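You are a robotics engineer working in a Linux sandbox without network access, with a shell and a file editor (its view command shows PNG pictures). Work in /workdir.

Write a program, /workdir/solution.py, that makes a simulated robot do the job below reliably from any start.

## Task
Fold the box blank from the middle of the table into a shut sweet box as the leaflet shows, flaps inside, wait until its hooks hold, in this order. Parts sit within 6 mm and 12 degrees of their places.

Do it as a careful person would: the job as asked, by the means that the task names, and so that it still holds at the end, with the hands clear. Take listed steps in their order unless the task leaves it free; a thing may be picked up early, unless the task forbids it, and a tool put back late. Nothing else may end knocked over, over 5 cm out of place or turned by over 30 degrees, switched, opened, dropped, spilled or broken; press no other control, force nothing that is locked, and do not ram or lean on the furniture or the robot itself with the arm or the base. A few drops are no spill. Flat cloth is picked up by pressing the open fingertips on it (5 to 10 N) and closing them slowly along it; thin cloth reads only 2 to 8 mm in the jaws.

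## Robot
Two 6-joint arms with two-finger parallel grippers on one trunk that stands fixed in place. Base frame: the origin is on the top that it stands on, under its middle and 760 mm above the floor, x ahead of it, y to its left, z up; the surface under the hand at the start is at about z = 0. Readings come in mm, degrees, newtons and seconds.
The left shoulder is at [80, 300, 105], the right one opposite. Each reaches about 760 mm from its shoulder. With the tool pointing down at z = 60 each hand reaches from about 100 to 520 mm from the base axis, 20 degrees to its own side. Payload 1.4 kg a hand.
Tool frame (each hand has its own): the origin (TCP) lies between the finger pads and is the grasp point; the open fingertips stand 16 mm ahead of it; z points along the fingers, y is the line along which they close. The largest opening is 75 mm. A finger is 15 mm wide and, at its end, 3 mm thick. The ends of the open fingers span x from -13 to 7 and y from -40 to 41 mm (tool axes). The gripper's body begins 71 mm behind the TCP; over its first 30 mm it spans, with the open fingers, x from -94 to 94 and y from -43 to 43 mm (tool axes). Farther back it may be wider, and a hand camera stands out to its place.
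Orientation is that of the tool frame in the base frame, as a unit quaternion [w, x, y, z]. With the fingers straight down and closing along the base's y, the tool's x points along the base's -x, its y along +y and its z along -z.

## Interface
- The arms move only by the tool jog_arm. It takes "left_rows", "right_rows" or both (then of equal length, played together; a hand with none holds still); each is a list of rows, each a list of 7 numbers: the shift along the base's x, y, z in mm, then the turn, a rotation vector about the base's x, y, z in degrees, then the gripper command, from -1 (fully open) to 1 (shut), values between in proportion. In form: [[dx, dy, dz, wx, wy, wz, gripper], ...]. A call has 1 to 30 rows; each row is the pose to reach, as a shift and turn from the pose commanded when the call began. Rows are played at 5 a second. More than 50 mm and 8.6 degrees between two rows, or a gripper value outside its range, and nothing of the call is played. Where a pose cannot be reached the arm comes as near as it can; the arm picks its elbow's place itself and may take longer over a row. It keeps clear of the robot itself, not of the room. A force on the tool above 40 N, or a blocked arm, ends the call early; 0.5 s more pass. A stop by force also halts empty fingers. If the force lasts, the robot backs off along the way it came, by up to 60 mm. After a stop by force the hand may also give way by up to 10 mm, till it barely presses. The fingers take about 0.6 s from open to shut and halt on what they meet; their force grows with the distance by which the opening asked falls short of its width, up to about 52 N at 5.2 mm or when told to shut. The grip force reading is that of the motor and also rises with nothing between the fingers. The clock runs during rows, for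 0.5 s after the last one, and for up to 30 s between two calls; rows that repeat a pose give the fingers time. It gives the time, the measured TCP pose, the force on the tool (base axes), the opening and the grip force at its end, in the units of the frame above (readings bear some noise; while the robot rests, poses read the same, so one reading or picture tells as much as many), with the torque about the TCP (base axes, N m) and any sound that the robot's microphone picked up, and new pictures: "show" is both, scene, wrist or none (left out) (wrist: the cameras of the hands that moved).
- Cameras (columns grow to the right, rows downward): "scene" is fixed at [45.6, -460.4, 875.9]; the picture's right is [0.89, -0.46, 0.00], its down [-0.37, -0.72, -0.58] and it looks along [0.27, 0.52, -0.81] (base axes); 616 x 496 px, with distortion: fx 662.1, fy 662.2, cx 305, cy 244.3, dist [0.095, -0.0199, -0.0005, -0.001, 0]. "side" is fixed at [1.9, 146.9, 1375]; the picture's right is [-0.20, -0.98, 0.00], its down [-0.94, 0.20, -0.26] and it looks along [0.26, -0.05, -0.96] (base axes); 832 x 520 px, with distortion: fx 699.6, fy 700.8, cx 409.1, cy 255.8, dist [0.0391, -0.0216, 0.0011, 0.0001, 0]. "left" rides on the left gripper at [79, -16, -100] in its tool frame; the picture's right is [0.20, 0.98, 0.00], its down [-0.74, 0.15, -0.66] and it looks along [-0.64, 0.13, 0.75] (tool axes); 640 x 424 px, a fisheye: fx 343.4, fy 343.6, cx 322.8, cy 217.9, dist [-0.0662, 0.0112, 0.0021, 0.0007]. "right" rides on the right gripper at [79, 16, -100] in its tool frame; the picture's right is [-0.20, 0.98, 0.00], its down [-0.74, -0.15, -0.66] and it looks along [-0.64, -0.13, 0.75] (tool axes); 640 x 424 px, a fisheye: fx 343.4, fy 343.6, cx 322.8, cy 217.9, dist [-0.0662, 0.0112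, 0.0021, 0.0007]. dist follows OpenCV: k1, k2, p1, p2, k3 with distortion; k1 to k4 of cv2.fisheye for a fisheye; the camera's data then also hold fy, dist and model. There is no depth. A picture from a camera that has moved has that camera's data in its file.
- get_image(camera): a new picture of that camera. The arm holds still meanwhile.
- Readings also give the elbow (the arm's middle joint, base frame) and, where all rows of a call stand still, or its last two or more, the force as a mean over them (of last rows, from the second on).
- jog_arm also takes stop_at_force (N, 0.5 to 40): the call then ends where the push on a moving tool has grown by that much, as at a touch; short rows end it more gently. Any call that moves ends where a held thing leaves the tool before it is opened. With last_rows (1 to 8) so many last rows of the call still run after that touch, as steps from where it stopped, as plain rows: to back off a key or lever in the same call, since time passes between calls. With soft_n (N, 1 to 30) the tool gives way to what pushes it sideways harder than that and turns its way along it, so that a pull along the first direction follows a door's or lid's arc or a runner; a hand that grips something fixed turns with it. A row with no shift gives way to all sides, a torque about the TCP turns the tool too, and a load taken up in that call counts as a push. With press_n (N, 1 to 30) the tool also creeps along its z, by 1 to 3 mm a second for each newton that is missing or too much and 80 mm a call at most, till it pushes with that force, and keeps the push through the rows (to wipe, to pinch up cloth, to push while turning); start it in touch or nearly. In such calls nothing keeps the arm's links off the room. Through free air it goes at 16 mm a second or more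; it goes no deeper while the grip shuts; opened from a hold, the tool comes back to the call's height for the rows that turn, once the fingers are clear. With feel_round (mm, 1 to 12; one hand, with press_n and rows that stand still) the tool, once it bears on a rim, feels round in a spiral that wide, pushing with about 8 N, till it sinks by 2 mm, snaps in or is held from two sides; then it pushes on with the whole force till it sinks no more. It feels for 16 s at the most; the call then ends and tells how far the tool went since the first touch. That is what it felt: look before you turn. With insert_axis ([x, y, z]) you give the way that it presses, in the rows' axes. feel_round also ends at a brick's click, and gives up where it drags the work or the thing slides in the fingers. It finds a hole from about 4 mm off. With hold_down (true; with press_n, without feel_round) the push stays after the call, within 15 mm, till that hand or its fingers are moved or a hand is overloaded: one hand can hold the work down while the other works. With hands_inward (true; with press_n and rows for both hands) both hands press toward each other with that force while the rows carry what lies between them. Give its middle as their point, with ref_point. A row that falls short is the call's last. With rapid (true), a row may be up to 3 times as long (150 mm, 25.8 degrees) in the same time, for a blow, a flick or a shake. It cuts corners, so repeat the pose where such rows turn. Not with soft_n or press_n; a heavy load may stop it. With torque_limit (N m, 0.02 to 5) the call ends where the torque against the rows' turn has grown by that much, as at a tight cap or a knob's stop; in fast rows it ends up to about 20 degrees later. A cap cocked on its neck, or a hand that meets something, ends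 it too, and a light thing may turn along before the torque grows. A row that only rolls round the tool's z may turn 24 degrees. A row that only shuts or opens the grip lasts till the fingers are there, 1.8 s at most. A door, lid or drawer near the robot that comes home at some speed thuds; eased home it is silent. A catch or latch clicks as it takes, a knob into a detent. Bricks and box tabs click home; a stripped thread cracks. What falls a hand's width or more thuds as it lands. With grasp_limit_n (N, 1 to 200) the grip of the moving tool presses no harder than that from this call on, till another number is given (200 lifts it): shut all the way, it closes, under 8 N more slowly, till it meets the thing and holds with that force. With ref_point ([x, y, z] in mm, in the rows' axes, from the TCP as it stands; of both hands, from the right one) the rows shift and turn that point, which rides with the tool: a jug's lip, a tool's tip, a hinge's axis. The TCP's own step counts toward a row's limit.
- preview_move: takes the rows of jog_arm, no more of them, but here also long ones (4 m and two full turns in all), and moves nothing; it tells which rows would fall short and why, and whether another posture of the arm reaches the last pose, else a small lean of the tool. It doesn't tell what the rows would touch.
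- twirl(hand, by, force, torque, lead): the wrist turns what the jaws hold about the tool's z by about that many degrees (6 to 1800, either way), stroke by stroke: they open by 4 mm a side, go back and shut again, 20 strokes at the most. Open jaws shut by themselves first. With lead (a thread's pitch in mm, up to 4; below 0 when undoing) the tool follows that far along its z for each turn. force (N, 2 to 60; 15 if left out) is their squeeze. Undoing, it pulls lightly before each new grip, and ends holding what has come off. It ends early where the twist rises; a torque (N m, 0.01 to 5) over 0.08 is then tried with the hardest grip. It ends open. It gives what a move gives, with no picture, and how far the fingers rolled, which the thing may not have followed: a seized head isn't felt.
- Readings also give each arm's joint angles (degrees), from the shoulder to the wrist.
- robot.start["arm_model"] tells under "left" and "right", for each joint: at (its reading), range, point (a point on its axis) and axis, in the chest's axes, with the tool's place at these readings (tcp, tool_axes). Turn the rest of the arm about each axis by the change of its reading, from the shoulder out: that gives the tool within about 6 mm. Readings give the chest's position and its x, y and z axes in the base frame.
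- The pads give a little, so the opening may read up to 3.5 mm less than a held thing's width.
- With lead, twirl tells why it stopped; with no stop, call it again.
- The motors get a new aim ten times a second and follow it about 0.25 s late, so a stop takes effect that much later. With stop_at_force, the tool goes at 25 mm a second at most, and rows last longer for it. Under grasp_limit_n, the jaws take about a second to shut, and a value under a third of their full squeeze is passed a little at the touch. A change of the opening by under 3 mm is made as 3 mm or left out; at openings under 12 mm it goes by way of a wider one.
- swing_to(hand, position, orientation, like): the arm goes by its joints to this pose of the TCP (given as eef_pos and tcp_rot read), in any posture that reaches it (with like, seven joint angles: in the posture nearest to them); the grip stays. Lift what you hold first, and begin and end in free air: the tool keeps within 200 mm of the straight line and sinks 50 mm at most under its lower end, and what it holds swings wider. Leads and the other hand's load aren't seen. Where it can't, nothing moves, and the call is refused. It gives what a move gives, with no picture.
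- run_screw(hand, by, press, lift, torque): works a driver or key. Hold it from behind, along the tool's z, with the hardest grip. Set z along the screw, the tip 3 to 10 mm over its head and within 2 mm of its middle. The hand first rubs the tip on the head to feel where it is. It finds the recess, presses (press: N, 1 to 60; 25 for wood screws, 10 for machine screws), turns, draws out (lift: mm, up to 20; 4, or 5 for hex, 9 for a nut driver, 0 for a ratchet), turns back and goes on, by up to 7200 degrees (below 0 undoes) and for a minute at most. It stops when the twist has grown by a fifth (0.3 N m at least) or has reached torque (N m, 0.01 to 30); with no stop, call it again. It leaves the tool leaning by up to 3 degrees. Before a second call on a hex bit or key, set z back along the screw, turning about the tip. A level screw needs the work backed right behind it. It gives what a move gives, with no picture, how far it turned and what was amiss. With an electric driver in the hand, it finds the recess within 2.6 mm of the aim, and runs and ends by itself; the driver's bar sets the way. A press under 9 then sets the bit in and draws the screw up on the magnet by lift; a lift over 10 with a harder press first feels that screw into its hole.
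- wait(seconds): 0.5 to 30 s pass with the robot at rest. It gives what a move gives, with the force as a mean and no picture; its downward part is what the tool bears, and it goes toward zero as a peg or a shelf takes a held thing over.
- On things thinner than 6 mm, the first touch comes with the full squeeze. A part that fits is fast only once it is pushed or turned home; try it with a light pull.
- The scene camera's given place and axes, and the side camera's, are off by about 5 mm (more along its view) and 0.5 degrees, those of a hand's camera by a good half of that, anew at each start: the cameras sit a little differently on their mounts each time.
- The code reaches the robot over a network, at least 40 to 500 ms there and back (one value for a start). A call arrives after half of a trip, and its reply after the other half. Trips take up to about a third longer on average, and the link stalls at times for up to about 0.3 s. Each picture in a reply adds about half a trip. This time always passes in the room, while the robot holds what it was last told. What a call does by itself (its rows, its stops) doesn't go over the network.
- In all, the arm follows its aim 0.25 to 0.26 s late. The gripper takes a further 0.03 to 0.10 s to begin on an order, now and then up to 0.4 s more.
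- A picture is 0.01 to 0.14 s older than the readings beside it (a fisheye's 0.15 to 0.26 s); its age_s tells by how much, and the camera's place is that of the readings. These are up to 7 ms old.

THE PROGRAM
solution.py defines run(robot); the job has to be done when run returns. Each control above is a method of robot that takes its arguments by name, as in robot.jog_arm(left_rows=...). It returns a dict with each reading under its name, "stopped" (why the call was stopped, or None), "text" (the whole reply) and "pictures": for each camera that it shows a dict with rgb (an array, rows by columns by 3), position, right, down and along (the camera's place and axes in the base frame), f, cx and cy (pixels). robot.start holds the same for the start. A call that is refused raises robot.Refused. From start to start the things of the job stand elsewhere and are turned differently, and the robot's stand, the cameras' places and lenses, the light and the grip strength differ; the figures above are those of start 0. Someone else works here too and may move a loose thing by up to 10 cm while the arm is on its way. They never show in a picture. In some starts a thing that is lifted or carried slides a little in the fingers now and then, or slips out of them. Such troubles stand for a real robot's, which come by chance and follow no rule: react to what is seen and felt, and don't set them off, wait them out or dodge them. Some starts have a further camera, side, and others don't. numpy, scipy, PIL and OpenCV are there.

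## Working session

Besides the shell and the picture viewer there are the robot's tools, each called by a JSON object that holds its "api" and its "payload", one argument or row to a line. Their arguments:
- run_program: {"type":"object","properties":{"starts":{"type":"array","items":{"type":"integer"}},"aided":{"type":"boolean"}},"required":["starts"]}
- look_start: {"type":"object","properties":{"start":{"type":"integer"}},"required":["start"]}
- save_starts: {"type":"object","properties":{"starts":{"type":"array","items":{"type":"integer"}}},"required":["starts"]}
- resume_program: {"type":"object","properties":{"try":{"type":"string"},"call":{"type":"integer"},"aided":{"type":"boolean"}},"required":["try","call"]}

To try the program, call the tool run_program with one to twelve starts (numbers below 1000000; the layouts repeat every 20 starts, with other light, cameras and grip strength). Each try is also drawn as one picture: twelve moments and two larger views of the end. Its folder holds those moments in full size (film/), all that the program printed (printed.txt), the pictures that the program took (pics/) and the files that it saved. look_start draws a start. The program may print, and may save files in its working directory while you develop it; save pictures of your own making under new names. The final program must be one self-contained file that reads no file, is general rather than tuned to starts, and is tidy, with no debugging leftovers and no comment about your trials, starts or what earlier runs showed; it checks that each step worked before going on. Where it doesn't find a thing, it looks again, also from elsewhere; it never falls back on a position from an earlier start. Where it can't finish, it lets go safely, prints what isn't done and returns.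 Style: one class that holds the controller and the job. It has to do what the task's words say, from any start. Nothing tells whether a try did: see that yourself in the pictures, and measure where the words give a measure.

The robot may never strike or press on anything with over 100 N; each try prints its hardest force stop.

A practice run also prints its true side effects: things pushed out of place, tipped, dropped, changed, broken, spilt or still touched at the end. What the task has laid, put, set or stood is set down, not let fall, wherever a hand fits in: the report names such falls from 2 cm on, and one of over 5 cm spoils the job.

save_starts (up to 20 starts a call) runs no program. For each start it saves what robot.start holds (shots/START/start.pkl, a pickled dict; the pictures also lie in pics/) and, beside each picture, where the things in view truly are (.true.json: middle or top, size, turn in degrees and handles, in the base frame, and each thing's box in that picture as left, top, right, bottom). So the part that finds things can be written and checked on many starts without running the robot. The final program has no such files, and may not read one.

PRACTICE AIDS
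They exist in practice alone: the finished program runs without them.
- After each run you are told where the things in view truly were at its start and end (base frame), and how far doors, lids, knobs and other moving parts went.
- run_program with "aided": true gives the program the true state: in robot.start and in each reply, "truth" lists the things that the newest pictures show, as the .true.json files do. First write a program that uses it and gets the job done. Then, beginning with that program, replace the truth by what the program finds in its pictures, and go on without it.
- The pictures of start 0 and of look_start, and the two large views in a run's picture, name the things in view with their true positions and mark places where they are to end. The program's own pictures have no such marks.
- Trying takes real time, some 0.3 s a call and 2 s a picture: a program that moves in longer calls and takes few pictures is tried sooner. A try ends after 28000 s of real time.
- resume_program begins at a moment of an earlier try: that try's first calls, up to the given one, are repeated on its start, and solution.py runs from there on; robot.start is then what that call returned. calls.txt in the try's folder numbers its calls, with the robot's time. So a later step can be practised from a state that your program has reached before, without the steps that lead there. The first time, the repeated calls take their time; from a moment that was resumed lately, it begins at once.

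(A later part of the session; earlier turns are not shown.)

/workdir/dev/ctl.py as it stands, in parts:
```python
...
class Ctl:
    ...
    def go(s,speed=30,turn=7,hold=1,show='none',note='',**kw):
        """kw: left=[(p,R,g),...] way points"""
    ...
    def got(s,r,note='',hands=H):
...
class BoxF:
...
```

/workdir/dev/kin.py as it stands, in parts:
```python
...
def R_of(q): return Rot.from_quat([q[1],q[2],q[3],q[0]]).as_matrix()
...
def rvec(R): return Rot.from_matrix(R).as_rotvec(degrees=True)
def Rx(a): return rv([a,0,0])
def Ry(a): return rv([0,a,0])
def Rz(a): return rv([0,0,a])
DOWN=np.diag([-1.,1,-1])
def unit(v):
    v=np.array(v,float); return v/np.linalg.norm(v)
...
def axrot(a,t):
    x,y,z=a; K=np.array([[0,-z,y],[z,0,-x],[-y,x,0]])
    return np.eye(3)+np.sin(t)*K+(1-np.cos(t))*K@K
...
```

```bash
cd /workdir; cat > dev/geo.py <<'EOF'
import numpy as np, cv2, json, pickle, glob, os
from kin import *
def proj(cam,X):
    """X in camera axes (right, down, along) -> pixels"""
    k=cam['dist']; x,y,z=X[...,0],X[...,1],X[...,2]
    if cam['model']=='fisheye':
        r=np.hypot(x,y)+1e-9; t=np.arctan2(r,z); t2=t*t
        s=t*(1+t2*(k[0]+t2*(k[1]+t2*(k[2]+t2*k[3]))))/r
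        a,b=x*s,y*s
    else:
        z=np.maximum(z,1); a,b=x/z,y/z; r2=np.minimum(a*a+b*b,1.0)
        s=1+r2*(k[0]+r2*(k[1]+r2*k[4]))
        a,b=a*s+2*k[2]*a*b+k[3]*(r2+2*a*a),b*s+k[2]*(r2+2*b*b)+2*k[3]*a*b
    return np.stack([cam['f']*a+cam['cx'],cam['fy']*b+cam['cy']],-1)
def unproj(cam,px):
    px=np.asarray(px,float); a=(px[...,0]-cam['cx'])/cam['f']; b=(px[...,1]-cam['cy'])/cam['fy']; k=cam['dist']
    d=np.hypot(a,b)+1e-9; t=d.copy()
    if cam['model']=='fisheye':
        for _ in range(12):
            t2=t*t; t=d/(1+t2*(k[0]+t2*(k[1]+t2*(k[2]+t2*k[3]))))
        return np.stack([a/d*np.sin(t),b/d*np.sin(t),np.cos(t)],-1)
    for _ in range(12):
        t2=t*t; t=d/(1+t2*(k[0]+t2*k[1]))
    v=np.stack([a/d*t,b/d*t,np.ones_like(a)],-1); return v/np.linalg.norm(v,axis=-1,keepdims=True)
def T_of(R,p):
    T=np.eye(4); T[:3,:3]=R; T[:3,3]=p; return T
def inv(T): return T_of(T[:3,:3].T,-T[:3,:3].T@T[:3,3])
def ap(T,X): return X@T[:3,:3].T+T[:3,3]
def camT(cam):
    U,_,V=np.linalg.svd(np.column_stack([cam['right'],cam['down'],cam['along']])); return T_of(U@V,cam['position'])
def load(f):
    c=json.load(open(f[:-4]+'.json')); c['rgb']=cv2.imread(f)[...,::-1].copy(); return c
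EOF
cat > tmp/rect.py <<'EOF'
import sys; sys.path.insert(0,'dev')
from geo import *
from scipy.optimize import least_squares
c=load('runs/004_start0/pics/008_left.png')
im=cv2.resize(c['rgb'][:230,:520,::-1],None,fx=3,fy=3,interpolation=cv2.INTER_CUBIC)
for x in range(0,520,20):
    cv2.line(im,(x*3+1,0),(x*3+1,8),(0,255,0)); cv2.putText(im,str(x),(x*3,20),0,.4,(0,255,0))
for y in range(0,230,20):
    cv2.line(im,(0,y*3+1),(8,y*3+1),(0,255,0)); cv2.putText(im,str(y),(10,y*3+5),0,.4,(0,255,0))
B=T_of(Rz(9),[290,-10,0])
P=np.array([[89,-53.6,1.2],[89,53.6,1.2],[89,104.2,1.2],[87,210.4,1.2],[30,-53.6,1.2],[30,53.6,1.2],[30,104,1.2],[30,210.4,1.2]])
for p in proj(c,ap(inv(camT(c))@B,P)): cv2.circle(im,(int(p[0]*3+1),int(p[1]*3+1)),3,(0,0,255),-1)
cv2.imwrite('tmp/m.png',im)
EOF
python3 tmp/rect.py
```

```text
(no output)
```

View /workdir/tmp/m.png

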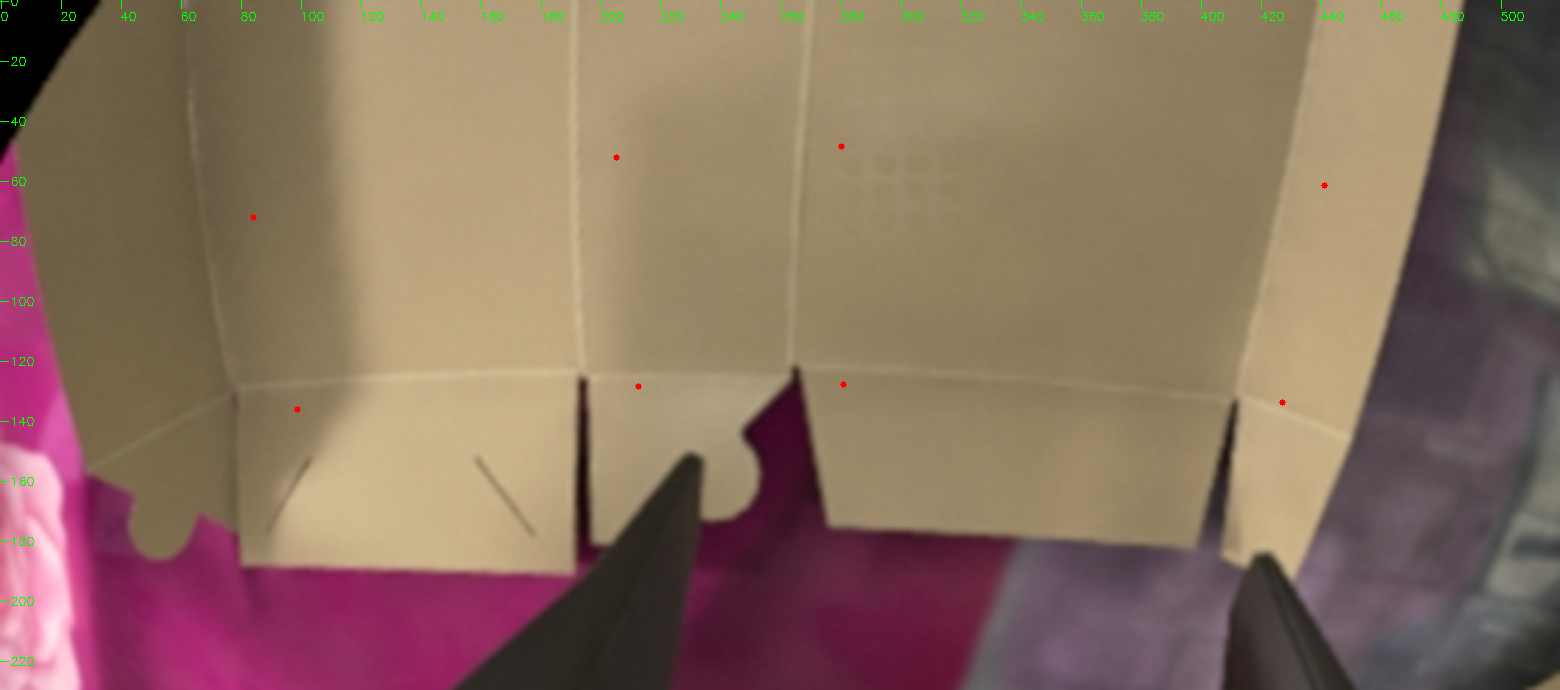

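```bash
cd /workdir; cat > dev/model0.py <<'EOF'
from geo import *
# name: parent, hinge point, outward direction in the flat blank
PAN={'floor':(None,None,None),
 'front':('floor',(0,-54),(0,-1)),'back':('floor',(0,54),(0,1)),
 'endF':('floor',(89,0),(1,0)),'endN':('floor',(-89,0),(-1,0)),
 'hookFF':('front',(90.3,0),(1,0)),'hookFN':('front',(-90.3,0),(-1,0)),
 'hookBF':('back',(90.3,0),(1,0)),'hookBN':('back',(-90.3,0),(-1,0)),
 'lid':('back',(0,104.3),(0,1)),'tuck':('lid',(0,210.3),(0,1)),
 'sideF':('lid',(87,0),(1,0)),'sideN':('lid',(-87,0),(-1,0)),
 'cornF':('tuck',(85.5,0),(1,0)),'cornN':('tuck',(-85.5,0),(-1,0))}
TRUE={'front wall':'front','back wall':'back','far end wall':'endF','near end wall':'endN','far front hook tab':'hookFF','near front hook tab':'hookFN','far back hook tab':'hookBF','near back hook tab':'hookBN','lid':'lid','tuck flap':'tuck','far lid side flap':'sideF','near lid side flap':'sideN','far lid corner tab':'cornF','near lid corner tab':'cornN'}
A0=dict(front=51.5,back=-1.4,endF=23.9,endN=37.8,hookFF=10,hookFN=20,hookBF=24,hookBN=61.9,lid=1,tuck=34,sideF=33.9,sideN=31.9,cornF=16,cornN=41.9)
def frames(B,A):
    T={'floor':B}
    for n,(p,h,d) in PAN.items():
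        if p is None: continue
        R=axrot(np.array([d[1],-d[0],0.]),np.radians(A[n])); h=np.array([*h,0.])
        T[n]=T[p]@T_of(R,h-R@h)
    return T
EOF
cat > tmp/rect.py <<'EOF'
import sys; sys.path.insert(0,'dev')
from model0 import *
from scipy.optimize import least_squares
c=load('runs/004_start0/pics/008_left.png')
B=T_of(Rz(9),[290,-10,1.2]); F=frames(B,A0)
pts=[('floor',89,-54,78.5,129),('floor',89,54,193.7,124.5),('back',89,104.3,264.5,122.5),('lid',86.5,210.3,411.5,133),('front',90.3,-104,28,157),('tuck',85.5,240,450,146)]
lines=[('floor',-54,62.5,20),('floor',54,191.5,5),('back',104.3,269.5,5),('lid',210.3,437,5),('tuck',240,486,5),('front',-104,6,50)]
C0=camT(c)
def Tc(x): return C0@T_of(rv(x[:3]),x[3:6])
def res(x):
    r=[]
    for n,u,v,a,b in pts: r+=list(proj(c,ap(inv(Tc(x))@F[n],np.array([u,v,0.])))-[a,b])
    for i,(n,v,a,b) in enumerate(lines): r+=list(proj(c,ap(inv(Tc(x))@F[n],np.array([x[6+i],v,0.])))-[a,b])
    return r
s=least_squares(res,np.zeros(12)); print(s.x.round(1),np.round(s.fun,1))
C=Tc(s.x); print('rot err base',rvec(C[:3,:3]@C0[:3,:3].T), 'cam pos err',C[:3,3]-C0[:3,3])
print('tip err',ap(C@inv(C0),np.array([330,130,104.]))-[330,130,104])
out=[]
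for n,(u0,u1,v0,v1) in dict(hookFF=(80,145,-110,-45),endF=(80,145,-60,60),hookBF=(80,145,45,110),sideF=(80,145,98,215),cornF=(80,145,205,250)).items():
    k=6
    U,V=np.meshgrid(np.arange(u0,u1,1/k),np.arange(v0,v1,1/k),indexing='ij')
    px=proj(c,ap(inv(C)@F[n],np.stack([U,V,0*U],-1))).astype(np.float32)
    im=cv2.remap(c['rgb'][...,::-1],px[...,0],px[...,1],cv2.INTER_CUBIC)
    for u in range(u0,u1,10):
        for v in range(v0-v0%10+10,v1,10):
            cv2.circle(im,((v-v0)*k,(u-u0)*k),1,(0,255,0),-1)
            if u==u0: cv2.putText(im,str(v),((v-v0)*k-10,14),0,.4,(255,0,0))
        cv2.putText(im,str(u),(0,(u-u0)*k+5),0,.4,(255,0,0))
    out.append(im)
a=np.hstack(out[:3]); b=np.hstack(out[3:]); b=cv2.copyMakeBorder(b,0,0,0,a.shape[1]-b.shape[1],0)
cv2.imwrite('tmp/m.png',np.vstack([a,b]))
EOF
python3 tmp/rect.py
```

```text
[  1.6   3.9  -0.9  -2.9   6.4   7.9  -4.6   2.6   4.7 -10.8 -20.5   1.9] [-0.5  0.2  0.4 -0.8 -1.   1.4  0.4 -0.5  0.7 -0.4 -0.1 -0.1  0.6 -0.
 -0.2 -0.   0.1  0.   1.5  0.3 -1.3 -0.2 -0.8  0.1]
rot err base [1.93520139 2.03378397 3.25654175] cam pos err [10.36695766 -0.86525116 -1.75362295]
tip err [ 5.0720635   7.37567939 -3.75377724]
```

View /workdir/tmp/m.png

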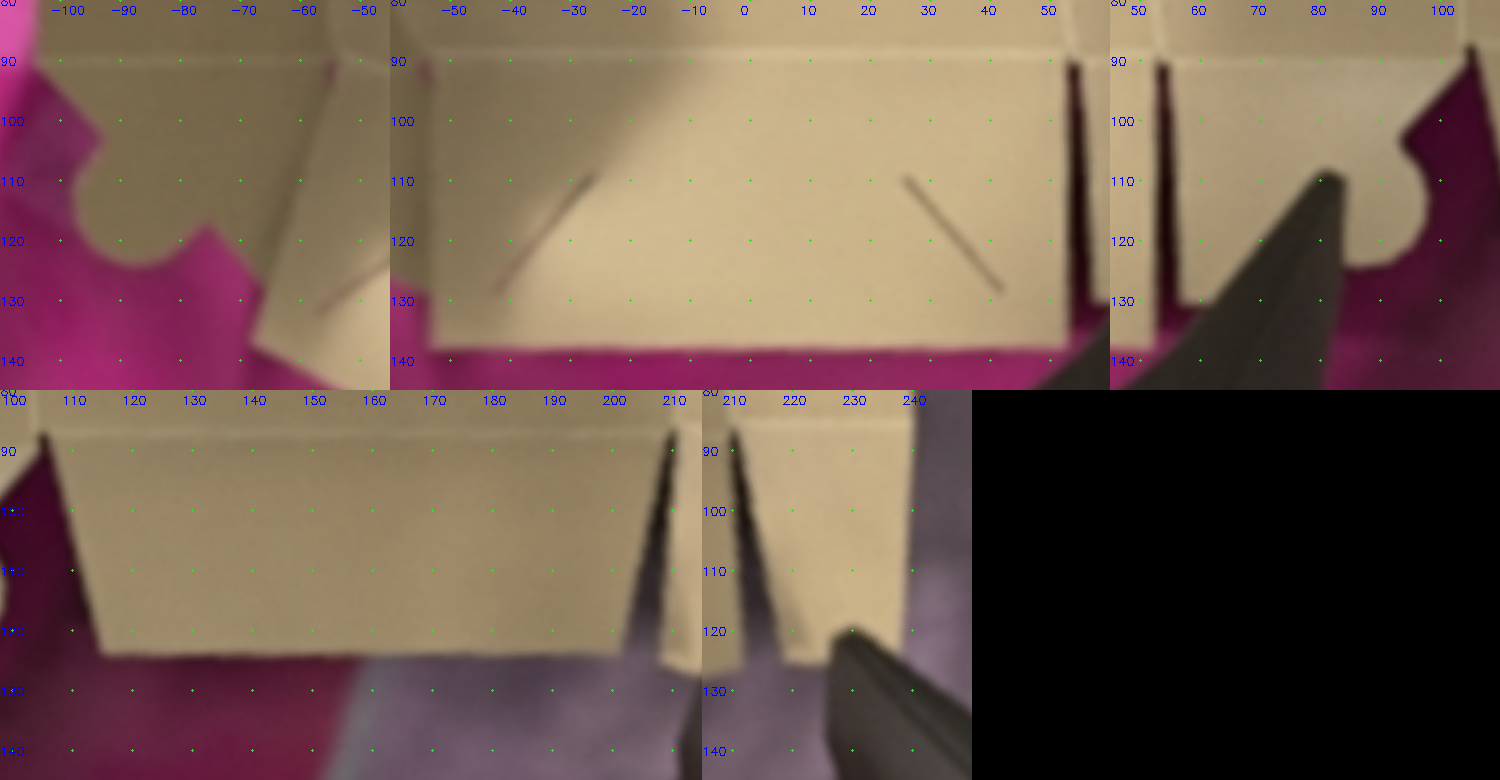

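```bash
cd /workdir
python3 - <<'EOF'
import cv2,numpy as np
out=[]
for f,(x0,x1) in (('runs/004_start0/pics/008_left.png',(70,560)),('runs/006_start0/pics/001_left.png',(150,500))):
    im=cv2.imread(f)[140:,x0:x1]
    im=(255*np.clip(im/130.,0,1)**0.7).astype(np.uint8)
    k=2.2
    im=cv2.resize(im,None,fx=k,fy=k,interpolation=cv2.INTER_CUBIC)
    for x in range(x0-x0%20+20,x1,20):
        for y in range(140,424,20):
            cv2.circle(im,(int((x-x0+.5)*k),int((y-140+.5)*k)),1,(0,255,0),-1)
        cv2.putText(im,str(x),(int((x-x0)*k)-12,14),0,.4,(255,0,0))
    for y in range(160,424,20): cv2.putText(im,str(y),(0,int((y-140)*k)+5),0,.4,(255,0,0))
    out.append(im)
cv2.imwrite('tmp/m.png',np.hstack(out))
EOF
```

```text
(no output)
```

View /workdir/tmp/m.png

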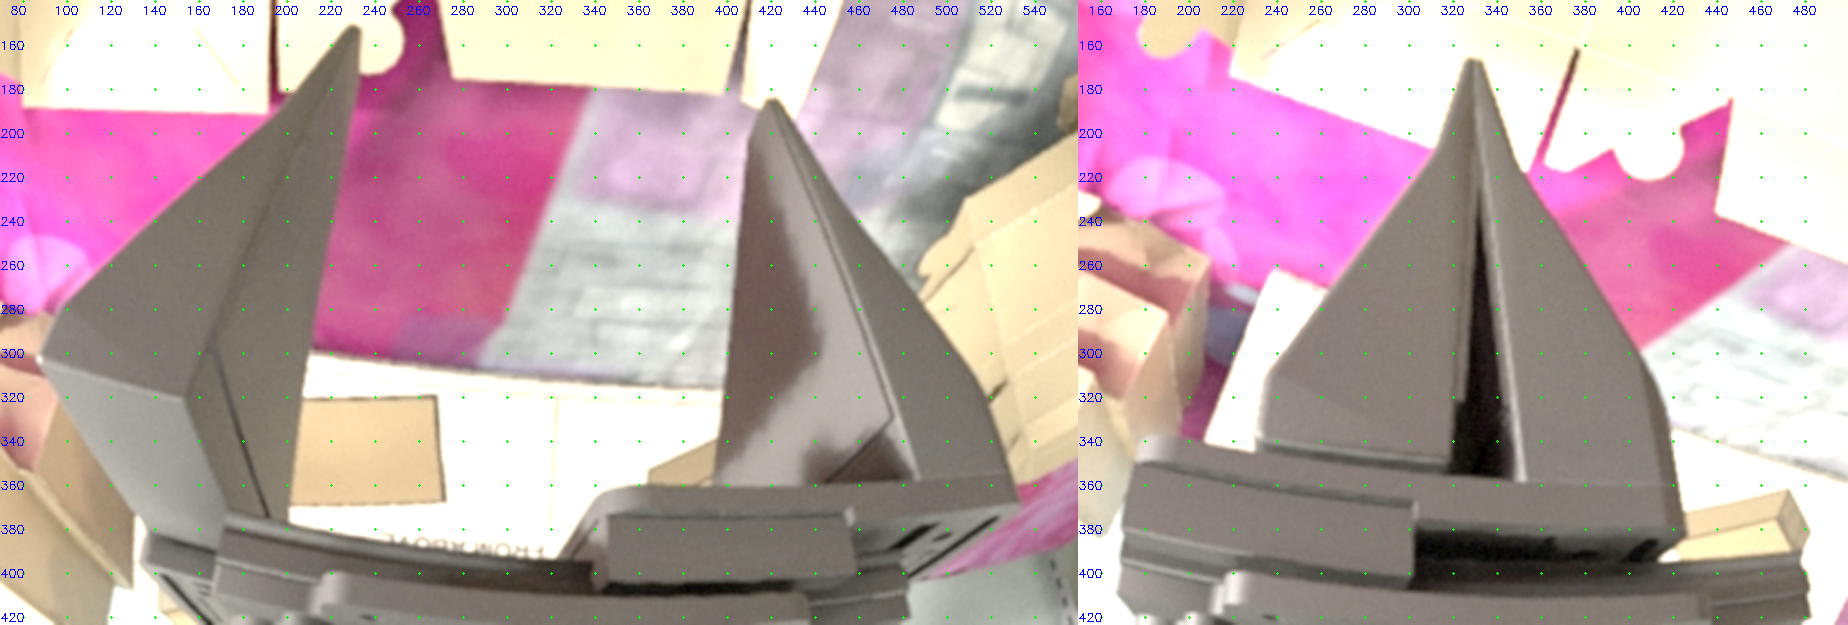

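```bash
cd /workdir; cat > tmp/tri.py <<'EOF'
import sys; sys.path.insert(0,'dev')
from geo import *
s=pickle.load(open('shots/0/start.pkl','rb'))
for h in ('left','right'):
    c=s['pictures'][h]; Tt=T_of(R_of(s[h+'_tcp_rot']),s[h+'_eef_pos']); M=inv(Tt)@camT(c); print(h,M.round(3))
c=s['pictures']['left']; M=inv(T_of(R_of(s['left_tcp_rot']),s['left_eef_pos']))@camT(c)
def tri(po,pc,sg):
    a=M[:3,:3]@unproj(c,po); b=M[:3,:3]@unproj(c,pc); o1=M[:3,3]-[0,sg*37.45,0]; o2=M[:3,3]
    t=np.linalg.lstsq(np.column_stack([a,-b]),o2-o1,rcond=None)[0]; return (o2+b*t[1]).round(1),round(np.linalg.norm(o1+a*t[0]-o2-b*t[1]),1)
for n,po,pc,sg in [('tipL',(230,151.5),(327,166),-1),('tipR',(421,184.5),(331,166.5),1),('kneeL',(196,192),(311,210),-1),('kneeR',(444,228),(352,213),1),('outerL',(88,302),(231,338),-1),('innerL',(154,321),(317,347),-1),('shoulderL',(99,277),(236,308),-1),('baseRin',(487,357),(353,358),1),('baseRout',(528,354),(420,360),1),('shoulderR',(517,321),(414,322),1),('innerL2',(166,297),(321,322),-1)]:
    print(n,tri(po,pc,sg))
EOF
python3 tmp/tri.py
```

```text
left [[ 2.02000e-01 -7.40000e-01 -6.42000e-01  7.82320e+01]
 [ 9.79000e-01  1.51000e-01  1.33000e-01 -1.62430e+01]
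 [-2.00000e-03 -6.55000e-01  7.55000e-01 -1.00207e+02]
 [ 0.00000e+00  0.00000e+00  0.00000e+00  1.00000e+00]]
right [[-2.0200e-01 -7.4000e-01 -6.4200e-01  7.8670e+01]
 [ 9.7900e-01 -1.5200e-01 -1.3400e-01  1.7489e+01]
 [ 2.0000e-03 -6.5500e-01  7.5500e-01 -1.0073e+02]
 [ 0.0000e+00  0.0000e+00  0.0000e+00  1.0000e+00]]
tipL (array([10.3, -0.4, 10.2]), np.float64(0.2))
tipR (array([10.6,  1. ,  9.8]), np.float64(0.3))
kneeL (array([ 10. ,  -5.8, -16.9]), np.float64(0.1))
kneeR (array([ 3.6,  9.9, -7.3]), np.float64(0.0))
outerL (array([ 10.1, -22.7, -65. ]), np.float64(0.4))
innerL (array([ 10.7,  -3.6, -64.7]), np.float64(0.3))
shoulderL (array([ 10.2, -22.8, -56.8]), np.float64(0.3))
baseRin (array([ 11.1,   4.5, -67. ]), np.float64(0.1))
baseRout (array([ 10.6,  21.4, -66.9]), np.float64(0.1))
shoulderR (array([  9.4,  22.2, -54.9]), np.float64(0.7))
innerL2 (array([ 10.4,  -2.6, -57.6]), np.float64(0.0))
```

```bash
cd /workdir; cat >> tmp/tri.py <<'EOF'
def onplane(px,y):
    a=M[:3,:3]@unproj(c,px); o=M[:3,3]; return (o+a*(y-o[1])/a[1]+[-3.3,0,6]).round(1)
for px,y in [((421,184.5),38),((417,186),38),((410,202),38),((404,260),39),((399,310),39.5),((394,358),40),((475,330),40),((437,358),40)]: print(px,onplane(px,y))
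for px,y in [((233,153),-37.5),((232,175),-37.5),((222,235),-38.5),((211,300),-39.5),((201,373),-40)]: print(px,onplane(px,y))
EOF
python3 tmp/tri.py | tail -13; python3 - <<'EOF'
import cv2,numpy as np
a=cv2.imread('runs/006_start0/pics/002_scene.png')[90:300,270:430]
b=cv2.imread('shots/3/pics/000_scene.png')[120:330,310:500]
c=cv2.imread('shots/7/pics/000_scene.png')[20:230,130:300]
im=np.hstack([a,b,c]); im=(255*np.clip(im/170.,0,1)**0.7).astype(np.uint8)
cv2.imwrite('tmp/m.png',cv2.resize(im,None,fx=3,fy=3,interpolation=cv2.INTER_CUBIC))
EOF
```

```text
(421, 184.5) [ 7.7 38.  14.7]
(417, 186) [ 4.8 38.  17.5]
(410, 202) [-3.7 38.  17.5]
(404, 260) [-22.   39.    0.8]
(399, 310) [-35.7  39.5 -15.7]
(394, 358) [-48.2  40.  -32.7]
(475, 330) [  8.1  40.  -52.4]
(437, 358) [-14.4  40.  -49.5]
(233, 153) [  3.4 -37.5  20.7]
(232, 175) [ -7.9 -37.5  21.6]
(222, 235) [-30.2 -38.5   8.2]
(211, 300) [-48.9 -39.5 -13.4]
(201, 373) [-64.3 -40.  -42.4]
```

View /workdir/tmp/m.png

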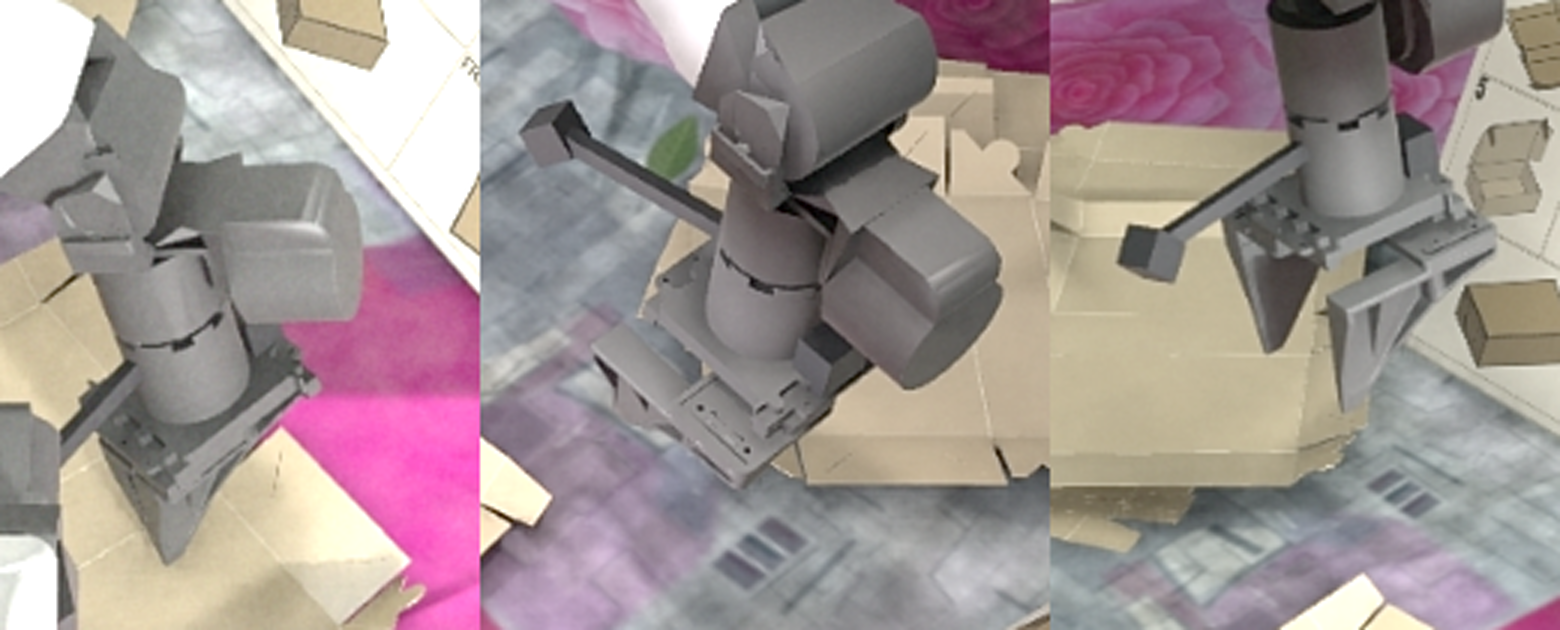

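```bash
cd /workdir; cat > solution.py <<'EOF'
import sys; sys.path.insert(0,'/workdir/dev')
from ctl import *
def run(robot):
    c=Ctl(robot); B=BoxF(robot.start); c.truth=lambda r:None
    import io,contextlib
    with contextlib.redirect_stdout(open('full.txt','w')):
        c.go(left=([330,110,130],Rz(-80)@Ry(-20)@DOWN,-1),right=([330,-130,100],DOWN,-1))
        for R,g in ((DOWN,-1),(DOWN,1),(Rz(90)@DOWN,1),(Rz(90)@DOWN,-1)):
            c.go(right=([330,-60,100],R,g),hold=4); c.got(robot.get_image(camera='left')|{k:v for k,v in c.last.items() if k!='pictures'})
        c.go(left=([330,250,130],DOWN,1),right=([330,-250,130],DOWN,1))
        rng=np.random.default_rng(1)
        for h in H:
            n=0
            while n<22:
                base=c.arm[h].pt[0]
                tip=B.P(rng.uniform(-130,110),rng.uniform(-100,190),rng.uniform(62,120))
                az=np.degrees(np.arctan2(*(tip-base)[1::-1]))
                R=Rz(az)@Ry(-rng.uniform(-15,40))@Rx(rng.uniform(-35,35))@DOWN@Rz(rng.uniform(-100,100))
                cam=tip+R@[79,0,-116]; d=R@unit([-0.45,0,0.9]); hit=B.R.T@(cam-d*cam[2]/d[2]-B.o)
                if d[2]>-0.6 or abs(hit[0])>90 or not -50<hit[1]<170 or cam[2]<100: continue
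                if abs(hit[0])<40: continue
                try: c.go(**{h:(tip-16*R[:,2],R,1)},show='wrist',hold=2); n+=1
                except RuntimeError: pass
            c.go(**{h:([330,250 if h=='left' else -250,130],DOWN,1)})
EOF
```

```text
(no output)
```

{"api": "run_program", "payload": {
  "starts": [0,7],
  "aided": true
}}

```text
start 0: the program ran to its end; ended at 185 s after 56 calls; force stops 0; side effects: none; picture: runs/008_start0/film.png
truly, at the start (base frame, mm): box blank middle [290.0, -10.0, 1.0], turned -81.0 degrees; far front hook tab middle [426.0, 342.0, 26.0], turned to 20.0 degrees (shut 90.0, open 0.0); far lid corner tab middle [359.0, 224.0, 14.0], turned to 16.0 degrees (shut 90.0, open 0.0); far front hook tab middle [355.0, 400.0, 12.0], turned to -0.0 degrees (shut 90.0, open 0.0); far end wall middle [478.0, 396.0, 25.0], turned to 22.0 degrees (shut 90.0, open 0.0); front wall middle [342.0, 408.0, 20.0], turned to 13.0 degrees (shut 90.0, open 0.0); near lid corner tab middle [343.0, 399.0, 3.0], turned to 0.0 degrees (shut 90.0, open 0.0); near lid corner tab middle [334.0, 395.0, 2.0], turned to 0.0 degrees (shut 90.0, open 0.0); near lid corner tab middle [337.0, 410.0, 4.0], turned to 0.0 degrees (shut 90.0, open 0.0); mobile phone middle [311.0, -378.0, 5.0], turned -93.0 degrees; far lid side flap middle [367.0, 161.0, 11.0], turned to 33.9 degrees (shut 90.0, open 0.0); near lid corner tab middle [300.0, 392.0, 1.0], turned to 0.0 degrees (shut 90.0, open 0.0); tuck flap middle [256.0, 210.0, 9.0], turned to 34.0 degrees (shut 90.0, open 0.0); box blank middle [392.0, 468.0, 16.0], turned -130.0 degrees; near lid side flap middle [603.0, -261.0, 139.0], turned to 88.7 degrees (shut 90.0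, open 0.0); front wall middle [322.0, 462.0, 14.0], turned to -0.0 degrees (shut 90.0, open 0.0)
truly, at the end (base frame, mm): box blank middle [290.0, -10.0, 1.0], turned -81.0 degrees; far lid corner tab middle [359.0, 224.0, 14.0], turned to 16.0 degrees (shut 90.0, open 0.0); far lid side flap middle [367.0, 161.0, 11.0], turned to 33.9 degrees (shut 90.0, open 0.0); tuck flap middle [256.0, 210.0, 9.0], turned to 34.0 degrees (shut 90.0, open 0.0); far front hook tab middle [426.0, 342.0, 26.0], turned to 20.0 degrees (shut 90.0, open 0.0); mobile phone middle [311.0, -378.0, 5.0], turned -93.0 degrees; lid middle [266.0, 145.0, 1.0], turned to 1.0 degrees (shut 90.0, open 0.0); far front hook tab middle [355.0, 400.0, 12.0], turned to -0.0 degrees (shut 90.0, open 0.0); front wall middle [342.0, 408.0, 20.0], turned to 13.0 degrees (shut 90.0, open 0.0); near lid corner tab middle [334.0, 395.0, 2.0], turned to 0.0 degrees (shut 90.0, open 0.0); near lid corner tab middle [343.0, 399.0, 3.0], turned to 0.0 degrees (shut 90.0, open 0.0); near lid corner tab middle [300.0, 392.0, 1.0], turned to 0.0 degrees (shut 90.0, open 0.0); far back hook tab middle [384.0, 82.0, 8.0], turned to 24.0 degrees (shut 90.0, open 0.0); near lid corner tab middle [337.0, 410.0, 4.0], turned to 0.0 degrees (shut 90.0, open 0.0); front wall middle [301.0, -79.0, 20.0], turned to 51.5 degrees (shut 90.0, open 0.0); far end wall middle [478.0, 396.0, 25.0], turned to 22.0 degrees (shut 90.0, open 0.0)
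truly, parts that move: far front hook tab turns from 90 (shut) to 0 (open) degrees: 20 at the start, 20 to 20 on the way, 20 at the end; far lid corner tab turns from 90 (shut) to 0 (open) degrees: 16 at the start, 16 to 16 on the way, 16 at the end; far front hook tab turns from 90 (shut) to 0 (open) degrees: -0 at the start, -0 to -0 on the way, -0 at the end; far end wall turns from 90 (shut) to 0 (open) degrees: 22 at the start, 22 to 23.9 on the way, 22 at the end; front wall turns from 90 (shut) to 0 (open) degrees: 13 at the start, 13 to 13 on the way, 13 at the end; near lid corner tab turns from 90 (shut) to 0 (open) degrees: 0 at the start, 0 to 0 on the way, 0 at the end; near lid corner tab turns from 90 (shut) to 0 (open) degrees: 0 at the start, 0 to 0 on the way, 0 at the end; near lid corner tab turns from 90 (shut) to 0 (open) degrees: 0 at the start, 0 to 0 on the way, 0 at the end

start 7: the program ran to its end; ended at 175 s after 56 calls; force stops 0; side effects: none; picture: runs/008_start7/film.png
truly, at the start (base frame, mm): box blank middle [290.0, -10.0, 1.0], turned -81.0 degrees; far front hook tab middle [426.0, 342.0, 26.0], turned to 20.0 degrees (shut 90.0, open 0.0); far lid corner tab middle [359.0, 224.0, 14.0], turned to 16.0 degrees (shut 90.0, open 0.0); far front hook tab middle [355.0, 400.0, 12.0], turned to -0.0 degrees (shut 90.0, open 0.0); far end wall middle [478.0, 396.0, 25.0], turned to 22.0 degrees (shut 90.0, open 0.0); front wall middle [342.0, 408.0, 20.0], turned to 13.0 degrees (shut 90.0, open 0.0); near lid corner tab middle [343.0, 399.0, 3.0], turned to 0.0 degrees (shut 90.0, open 0.0); mobile phone middle [311.0, -378.0, 5.0], turned -93.0 degrees; near lid corner tab middle [334.0, 395.0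, 2.0], turned to 0.0 degrees (shut 90.0, open 0.0); near lid corner tab middle [337.0, 410.0, 4.0], turned to 0.0 degrees (shut 90.0, open 0.0); far lid side flap middle [367.0, 161.0, 11.0], turned to 33.9 degrees (shut 90.0, open 0.0); near lid corner tab middle [300.0, 392.0, 1.0], turned to 0.0 degrees (shut 90.0, open 0.0); box blank middle [392.0, 468.0, 16.0], turned -130.0 degrees; tuck flap middle [256.0, 210.0, 9.0], turned to 34.0 degrees (shut 90.0, open 0.0); near lid side flap middle [603.0, -261.0, 139.0], turned to 88.7 degrees (shut 90.0, open 0.0); front wall middle [322.0, 462.0, 14.0], turned to -0.0 degrees (shut 90.0, open 0.0)
truly, at the end (base frame, mm): box blank middle [290.0, -10.0, 1.0], turned -81.0 degrees; far lid corner tab middle [359.0, 224.0, 14.0], turned to 16.0 degrees (shut 90.0, open 0.0); far lid side flap middle [367.0, 161.0, 11.0], turned to 33.9 degrees (shut 90.0, open 0.0); tuck flap middle [256.0, 210.0, 9.0], turned to 34.0 degrees (shut 90.0, open 0.0); far front hook tab middle [426.0, 342.0, 26.0], turned to 20.0 degrees (shut 90.0, open 0.0); mobile phone middle [311.0, -378.0, 5.0], turned -93.0 degrees; lid middle [266.0, 145.0, 1.0], turned to 1.0 degrees (shut 90.0, open 0.0); far front hook tab middle [355.0, 400.0, 12.0], turned to -0.0 degrees (shut 90.0, open 0.0); front wall middle [342.0, 408.0, 20.0], turned to 13.0 degrees (shut 90.0, open 0.0); near lid corner tab middle [334.0, 395.0, 2.0], turned to 0.0 degrees (shut 90.0, open 0.0); near lid corner tab middle [343.0, 399.0, 3.0], turned to 0.0 degrees (shut 90.0, open 0.0); near lid corner tab middle [300.0, 392.0, 1.0], turned to 0.0 degrees (shut 90.0, open 0.0); far back hook tab middle [384.0, 82.0, 8.0], turned to 24.0 degrees (shut 90.0, open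 0.0); front wall middle [301.0, -79.0, 20.0], turned to 51.5 degrees (shut 90.0, open 0.0); near lid corner tab middle [337.0, 410.0, 4.0], turned to 0.0 degrees (shut 90.0, open 0.0); far end wall middle [478.0, 396.0, 25.0], turned to 22.0 degrees (shut 90.0, open 0.0)
truly, parts that move: far front hook tab turns from 90 (shut) to 0 (open) degrees: 20 at the start, 20 to 20 on the way, 20 at the end; far lid corner tab turns from 90 (shut) to 0 (open) degrees: 16 at the start, 16 to 16 on the way, 16 at the end; far front hook tab turns from 90 (shut) to 0 (open) degrees: -0 at the start, -0 to -0 on the way, -0 at the end; far end wall turns from 90 (shut) to 0 (open) degrees: 22 at the start, 22 to 23.9 on the way, 22 at the end; front wall turns from 90 (shut) to 0 (open) degrees: 13 at the start, 13 to 13 on the way, 13 at the end; near lid corner tab turns from 90 (shut) to 0 (open) degrees: 0 at the start, 0 to 0 on the way, 0 at the end; near lid corner tab turns from 90 (shut) to 0 (open) degrees: 0 at the start, 0 to 0 on the way, 0 at the end; near lid corner tab turns from 90 (shut) to 0 (open) degrees: 0 at the start, 0 to 0 on the way, 0 at the end
```

```bash
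cd /workdir; ls runs; d=$(ls -d runs/* | tail -1); grep -h '>' runs/*/full.txt | sort | uniq -c; python3 - <<EOF
import cv2,numpy as np,glob
fs=sorted(glob.glob('$d/pics/*_left.png'))[1:5]
ims=[cv2.rotate(cv2.imread(f),cv2.ROTATE_180) for f in fs]
im=np.vstack([np.hstack(ims[:2]),np.hstack(ims[2:])]);im=(255*np.clip(im/200.,0,1)**0.7).astype(np.uint8)
cv2.imwrite('tmp/m.png',im)
EOF
```

```text
002_start0
003_start0
004_start0
005_start2
006_start0
007_start0
008_start0
008_start7
      1     > left hand out of reach, approached as far as the arm can: row 14 (row 14: the arm would meet the robot's body; short by 7.0 mm and 5.0 degrees)
      1     > left hand out of reach, approached as far as the arm can: row 14 (row 14: the arm would meet the robot's body; short by 7.0 mm and 6.0 degrees)
      2     > right hand out of reach, approached as far as the arm can: row 10 (row 10: the arm would meet the other arm; short by 0.0 mm and 4.0 degrees)
      2     > right hand out of reach, approached as far as the arm can: row 11 (row 11: the arm would meet the other arm; short by 0.0 mm and 9.0 degrees)
      2     > the right forearm leant on something, up to 5 N
```

View /workdir/tmp/m.png

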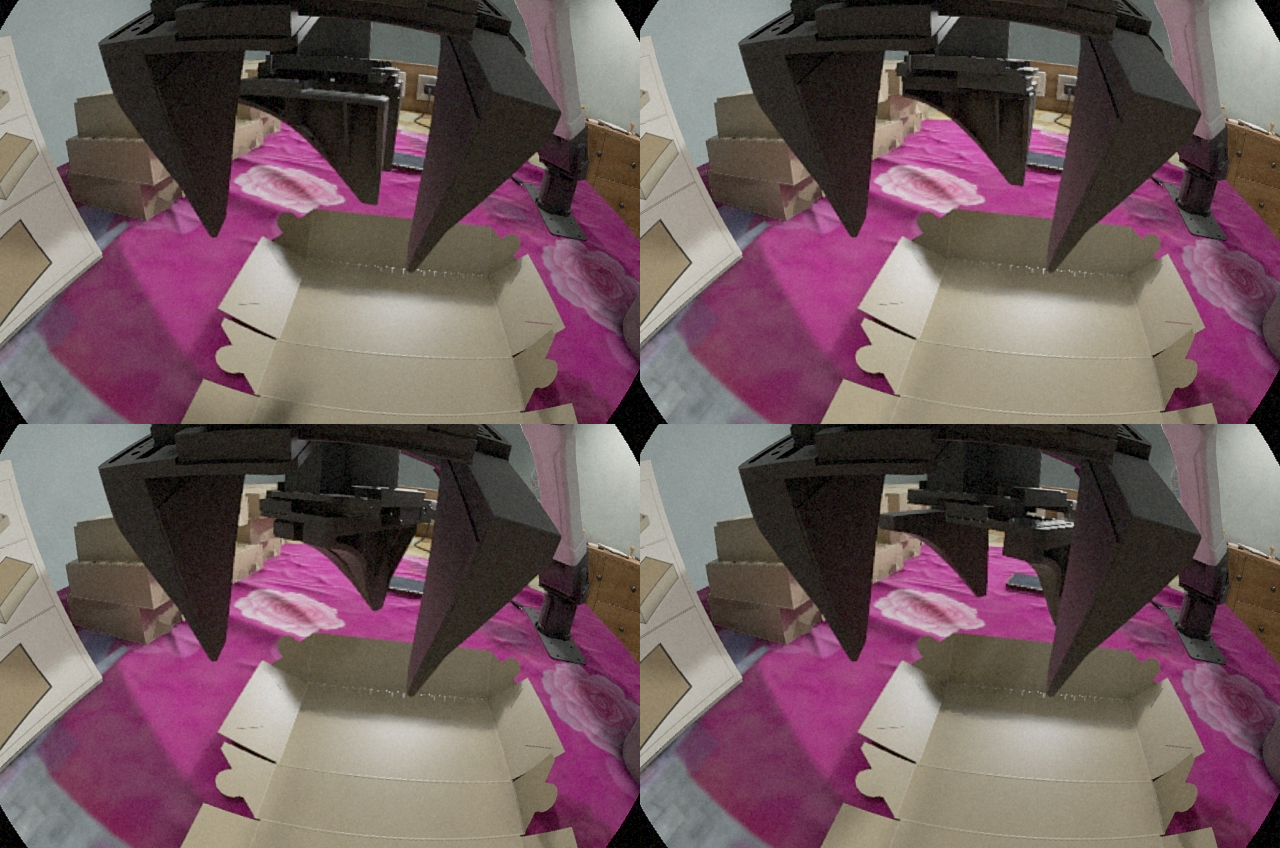

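```bash
cd /workdir; cat > tmp/prof.py <<'EOF'
import sys; sys.path.insert(0,'dev')
from geo import *
d='runs/008_start0'
L=pickle.load(open(d+'/log.pkl','rb'))
fs=sorted(glob.glob(d+'/pics/*_left.png'))[1:5]
out=[]
for f,r,yy in ((fs[1],L[4],0),(fs[0],L[2],45)):
    c=load(f); Tt=T_of(R_of(r['right_tcp_rot']),r['right_eef_pos'])
    k=4
    Z,X=np.meshgrid(np.arange(-130,40,1/k),np.arange(-110,60,1/k),indexing='ij')
    px=proj(c,ap(inv(camT(c))@Tt,np.stack([X,0*X+yy,Z],-1))).astype(np.float32)
    im=cv2.remap(c['rgb'][...,::-1],px[...,0],px[...,1],cv2.INTER_CUBIC); im=(255*np.clip(im/130.,0,1)**0.6).astype(np.uint8)
    for z in range(-130,40,10):
        for x in range(-110,60,10):
            cv2.circle(im,((x+110)*k,(z+130)*k),1,(0,255,0),-1)
            if z==-130: cv2.putText(im,str(x),((x+110)*k-10,14),0,.35,(0,255,255))
        cv2.putText(im,str(z),(0,(z+130)*k+5),0,.4,(0,255,255))
    out.append(im)
cv2.imwrite('tmp/m.png',np.hstack(out))
EOF
python3 tmp/prof.py
```

```text
(no output)
```

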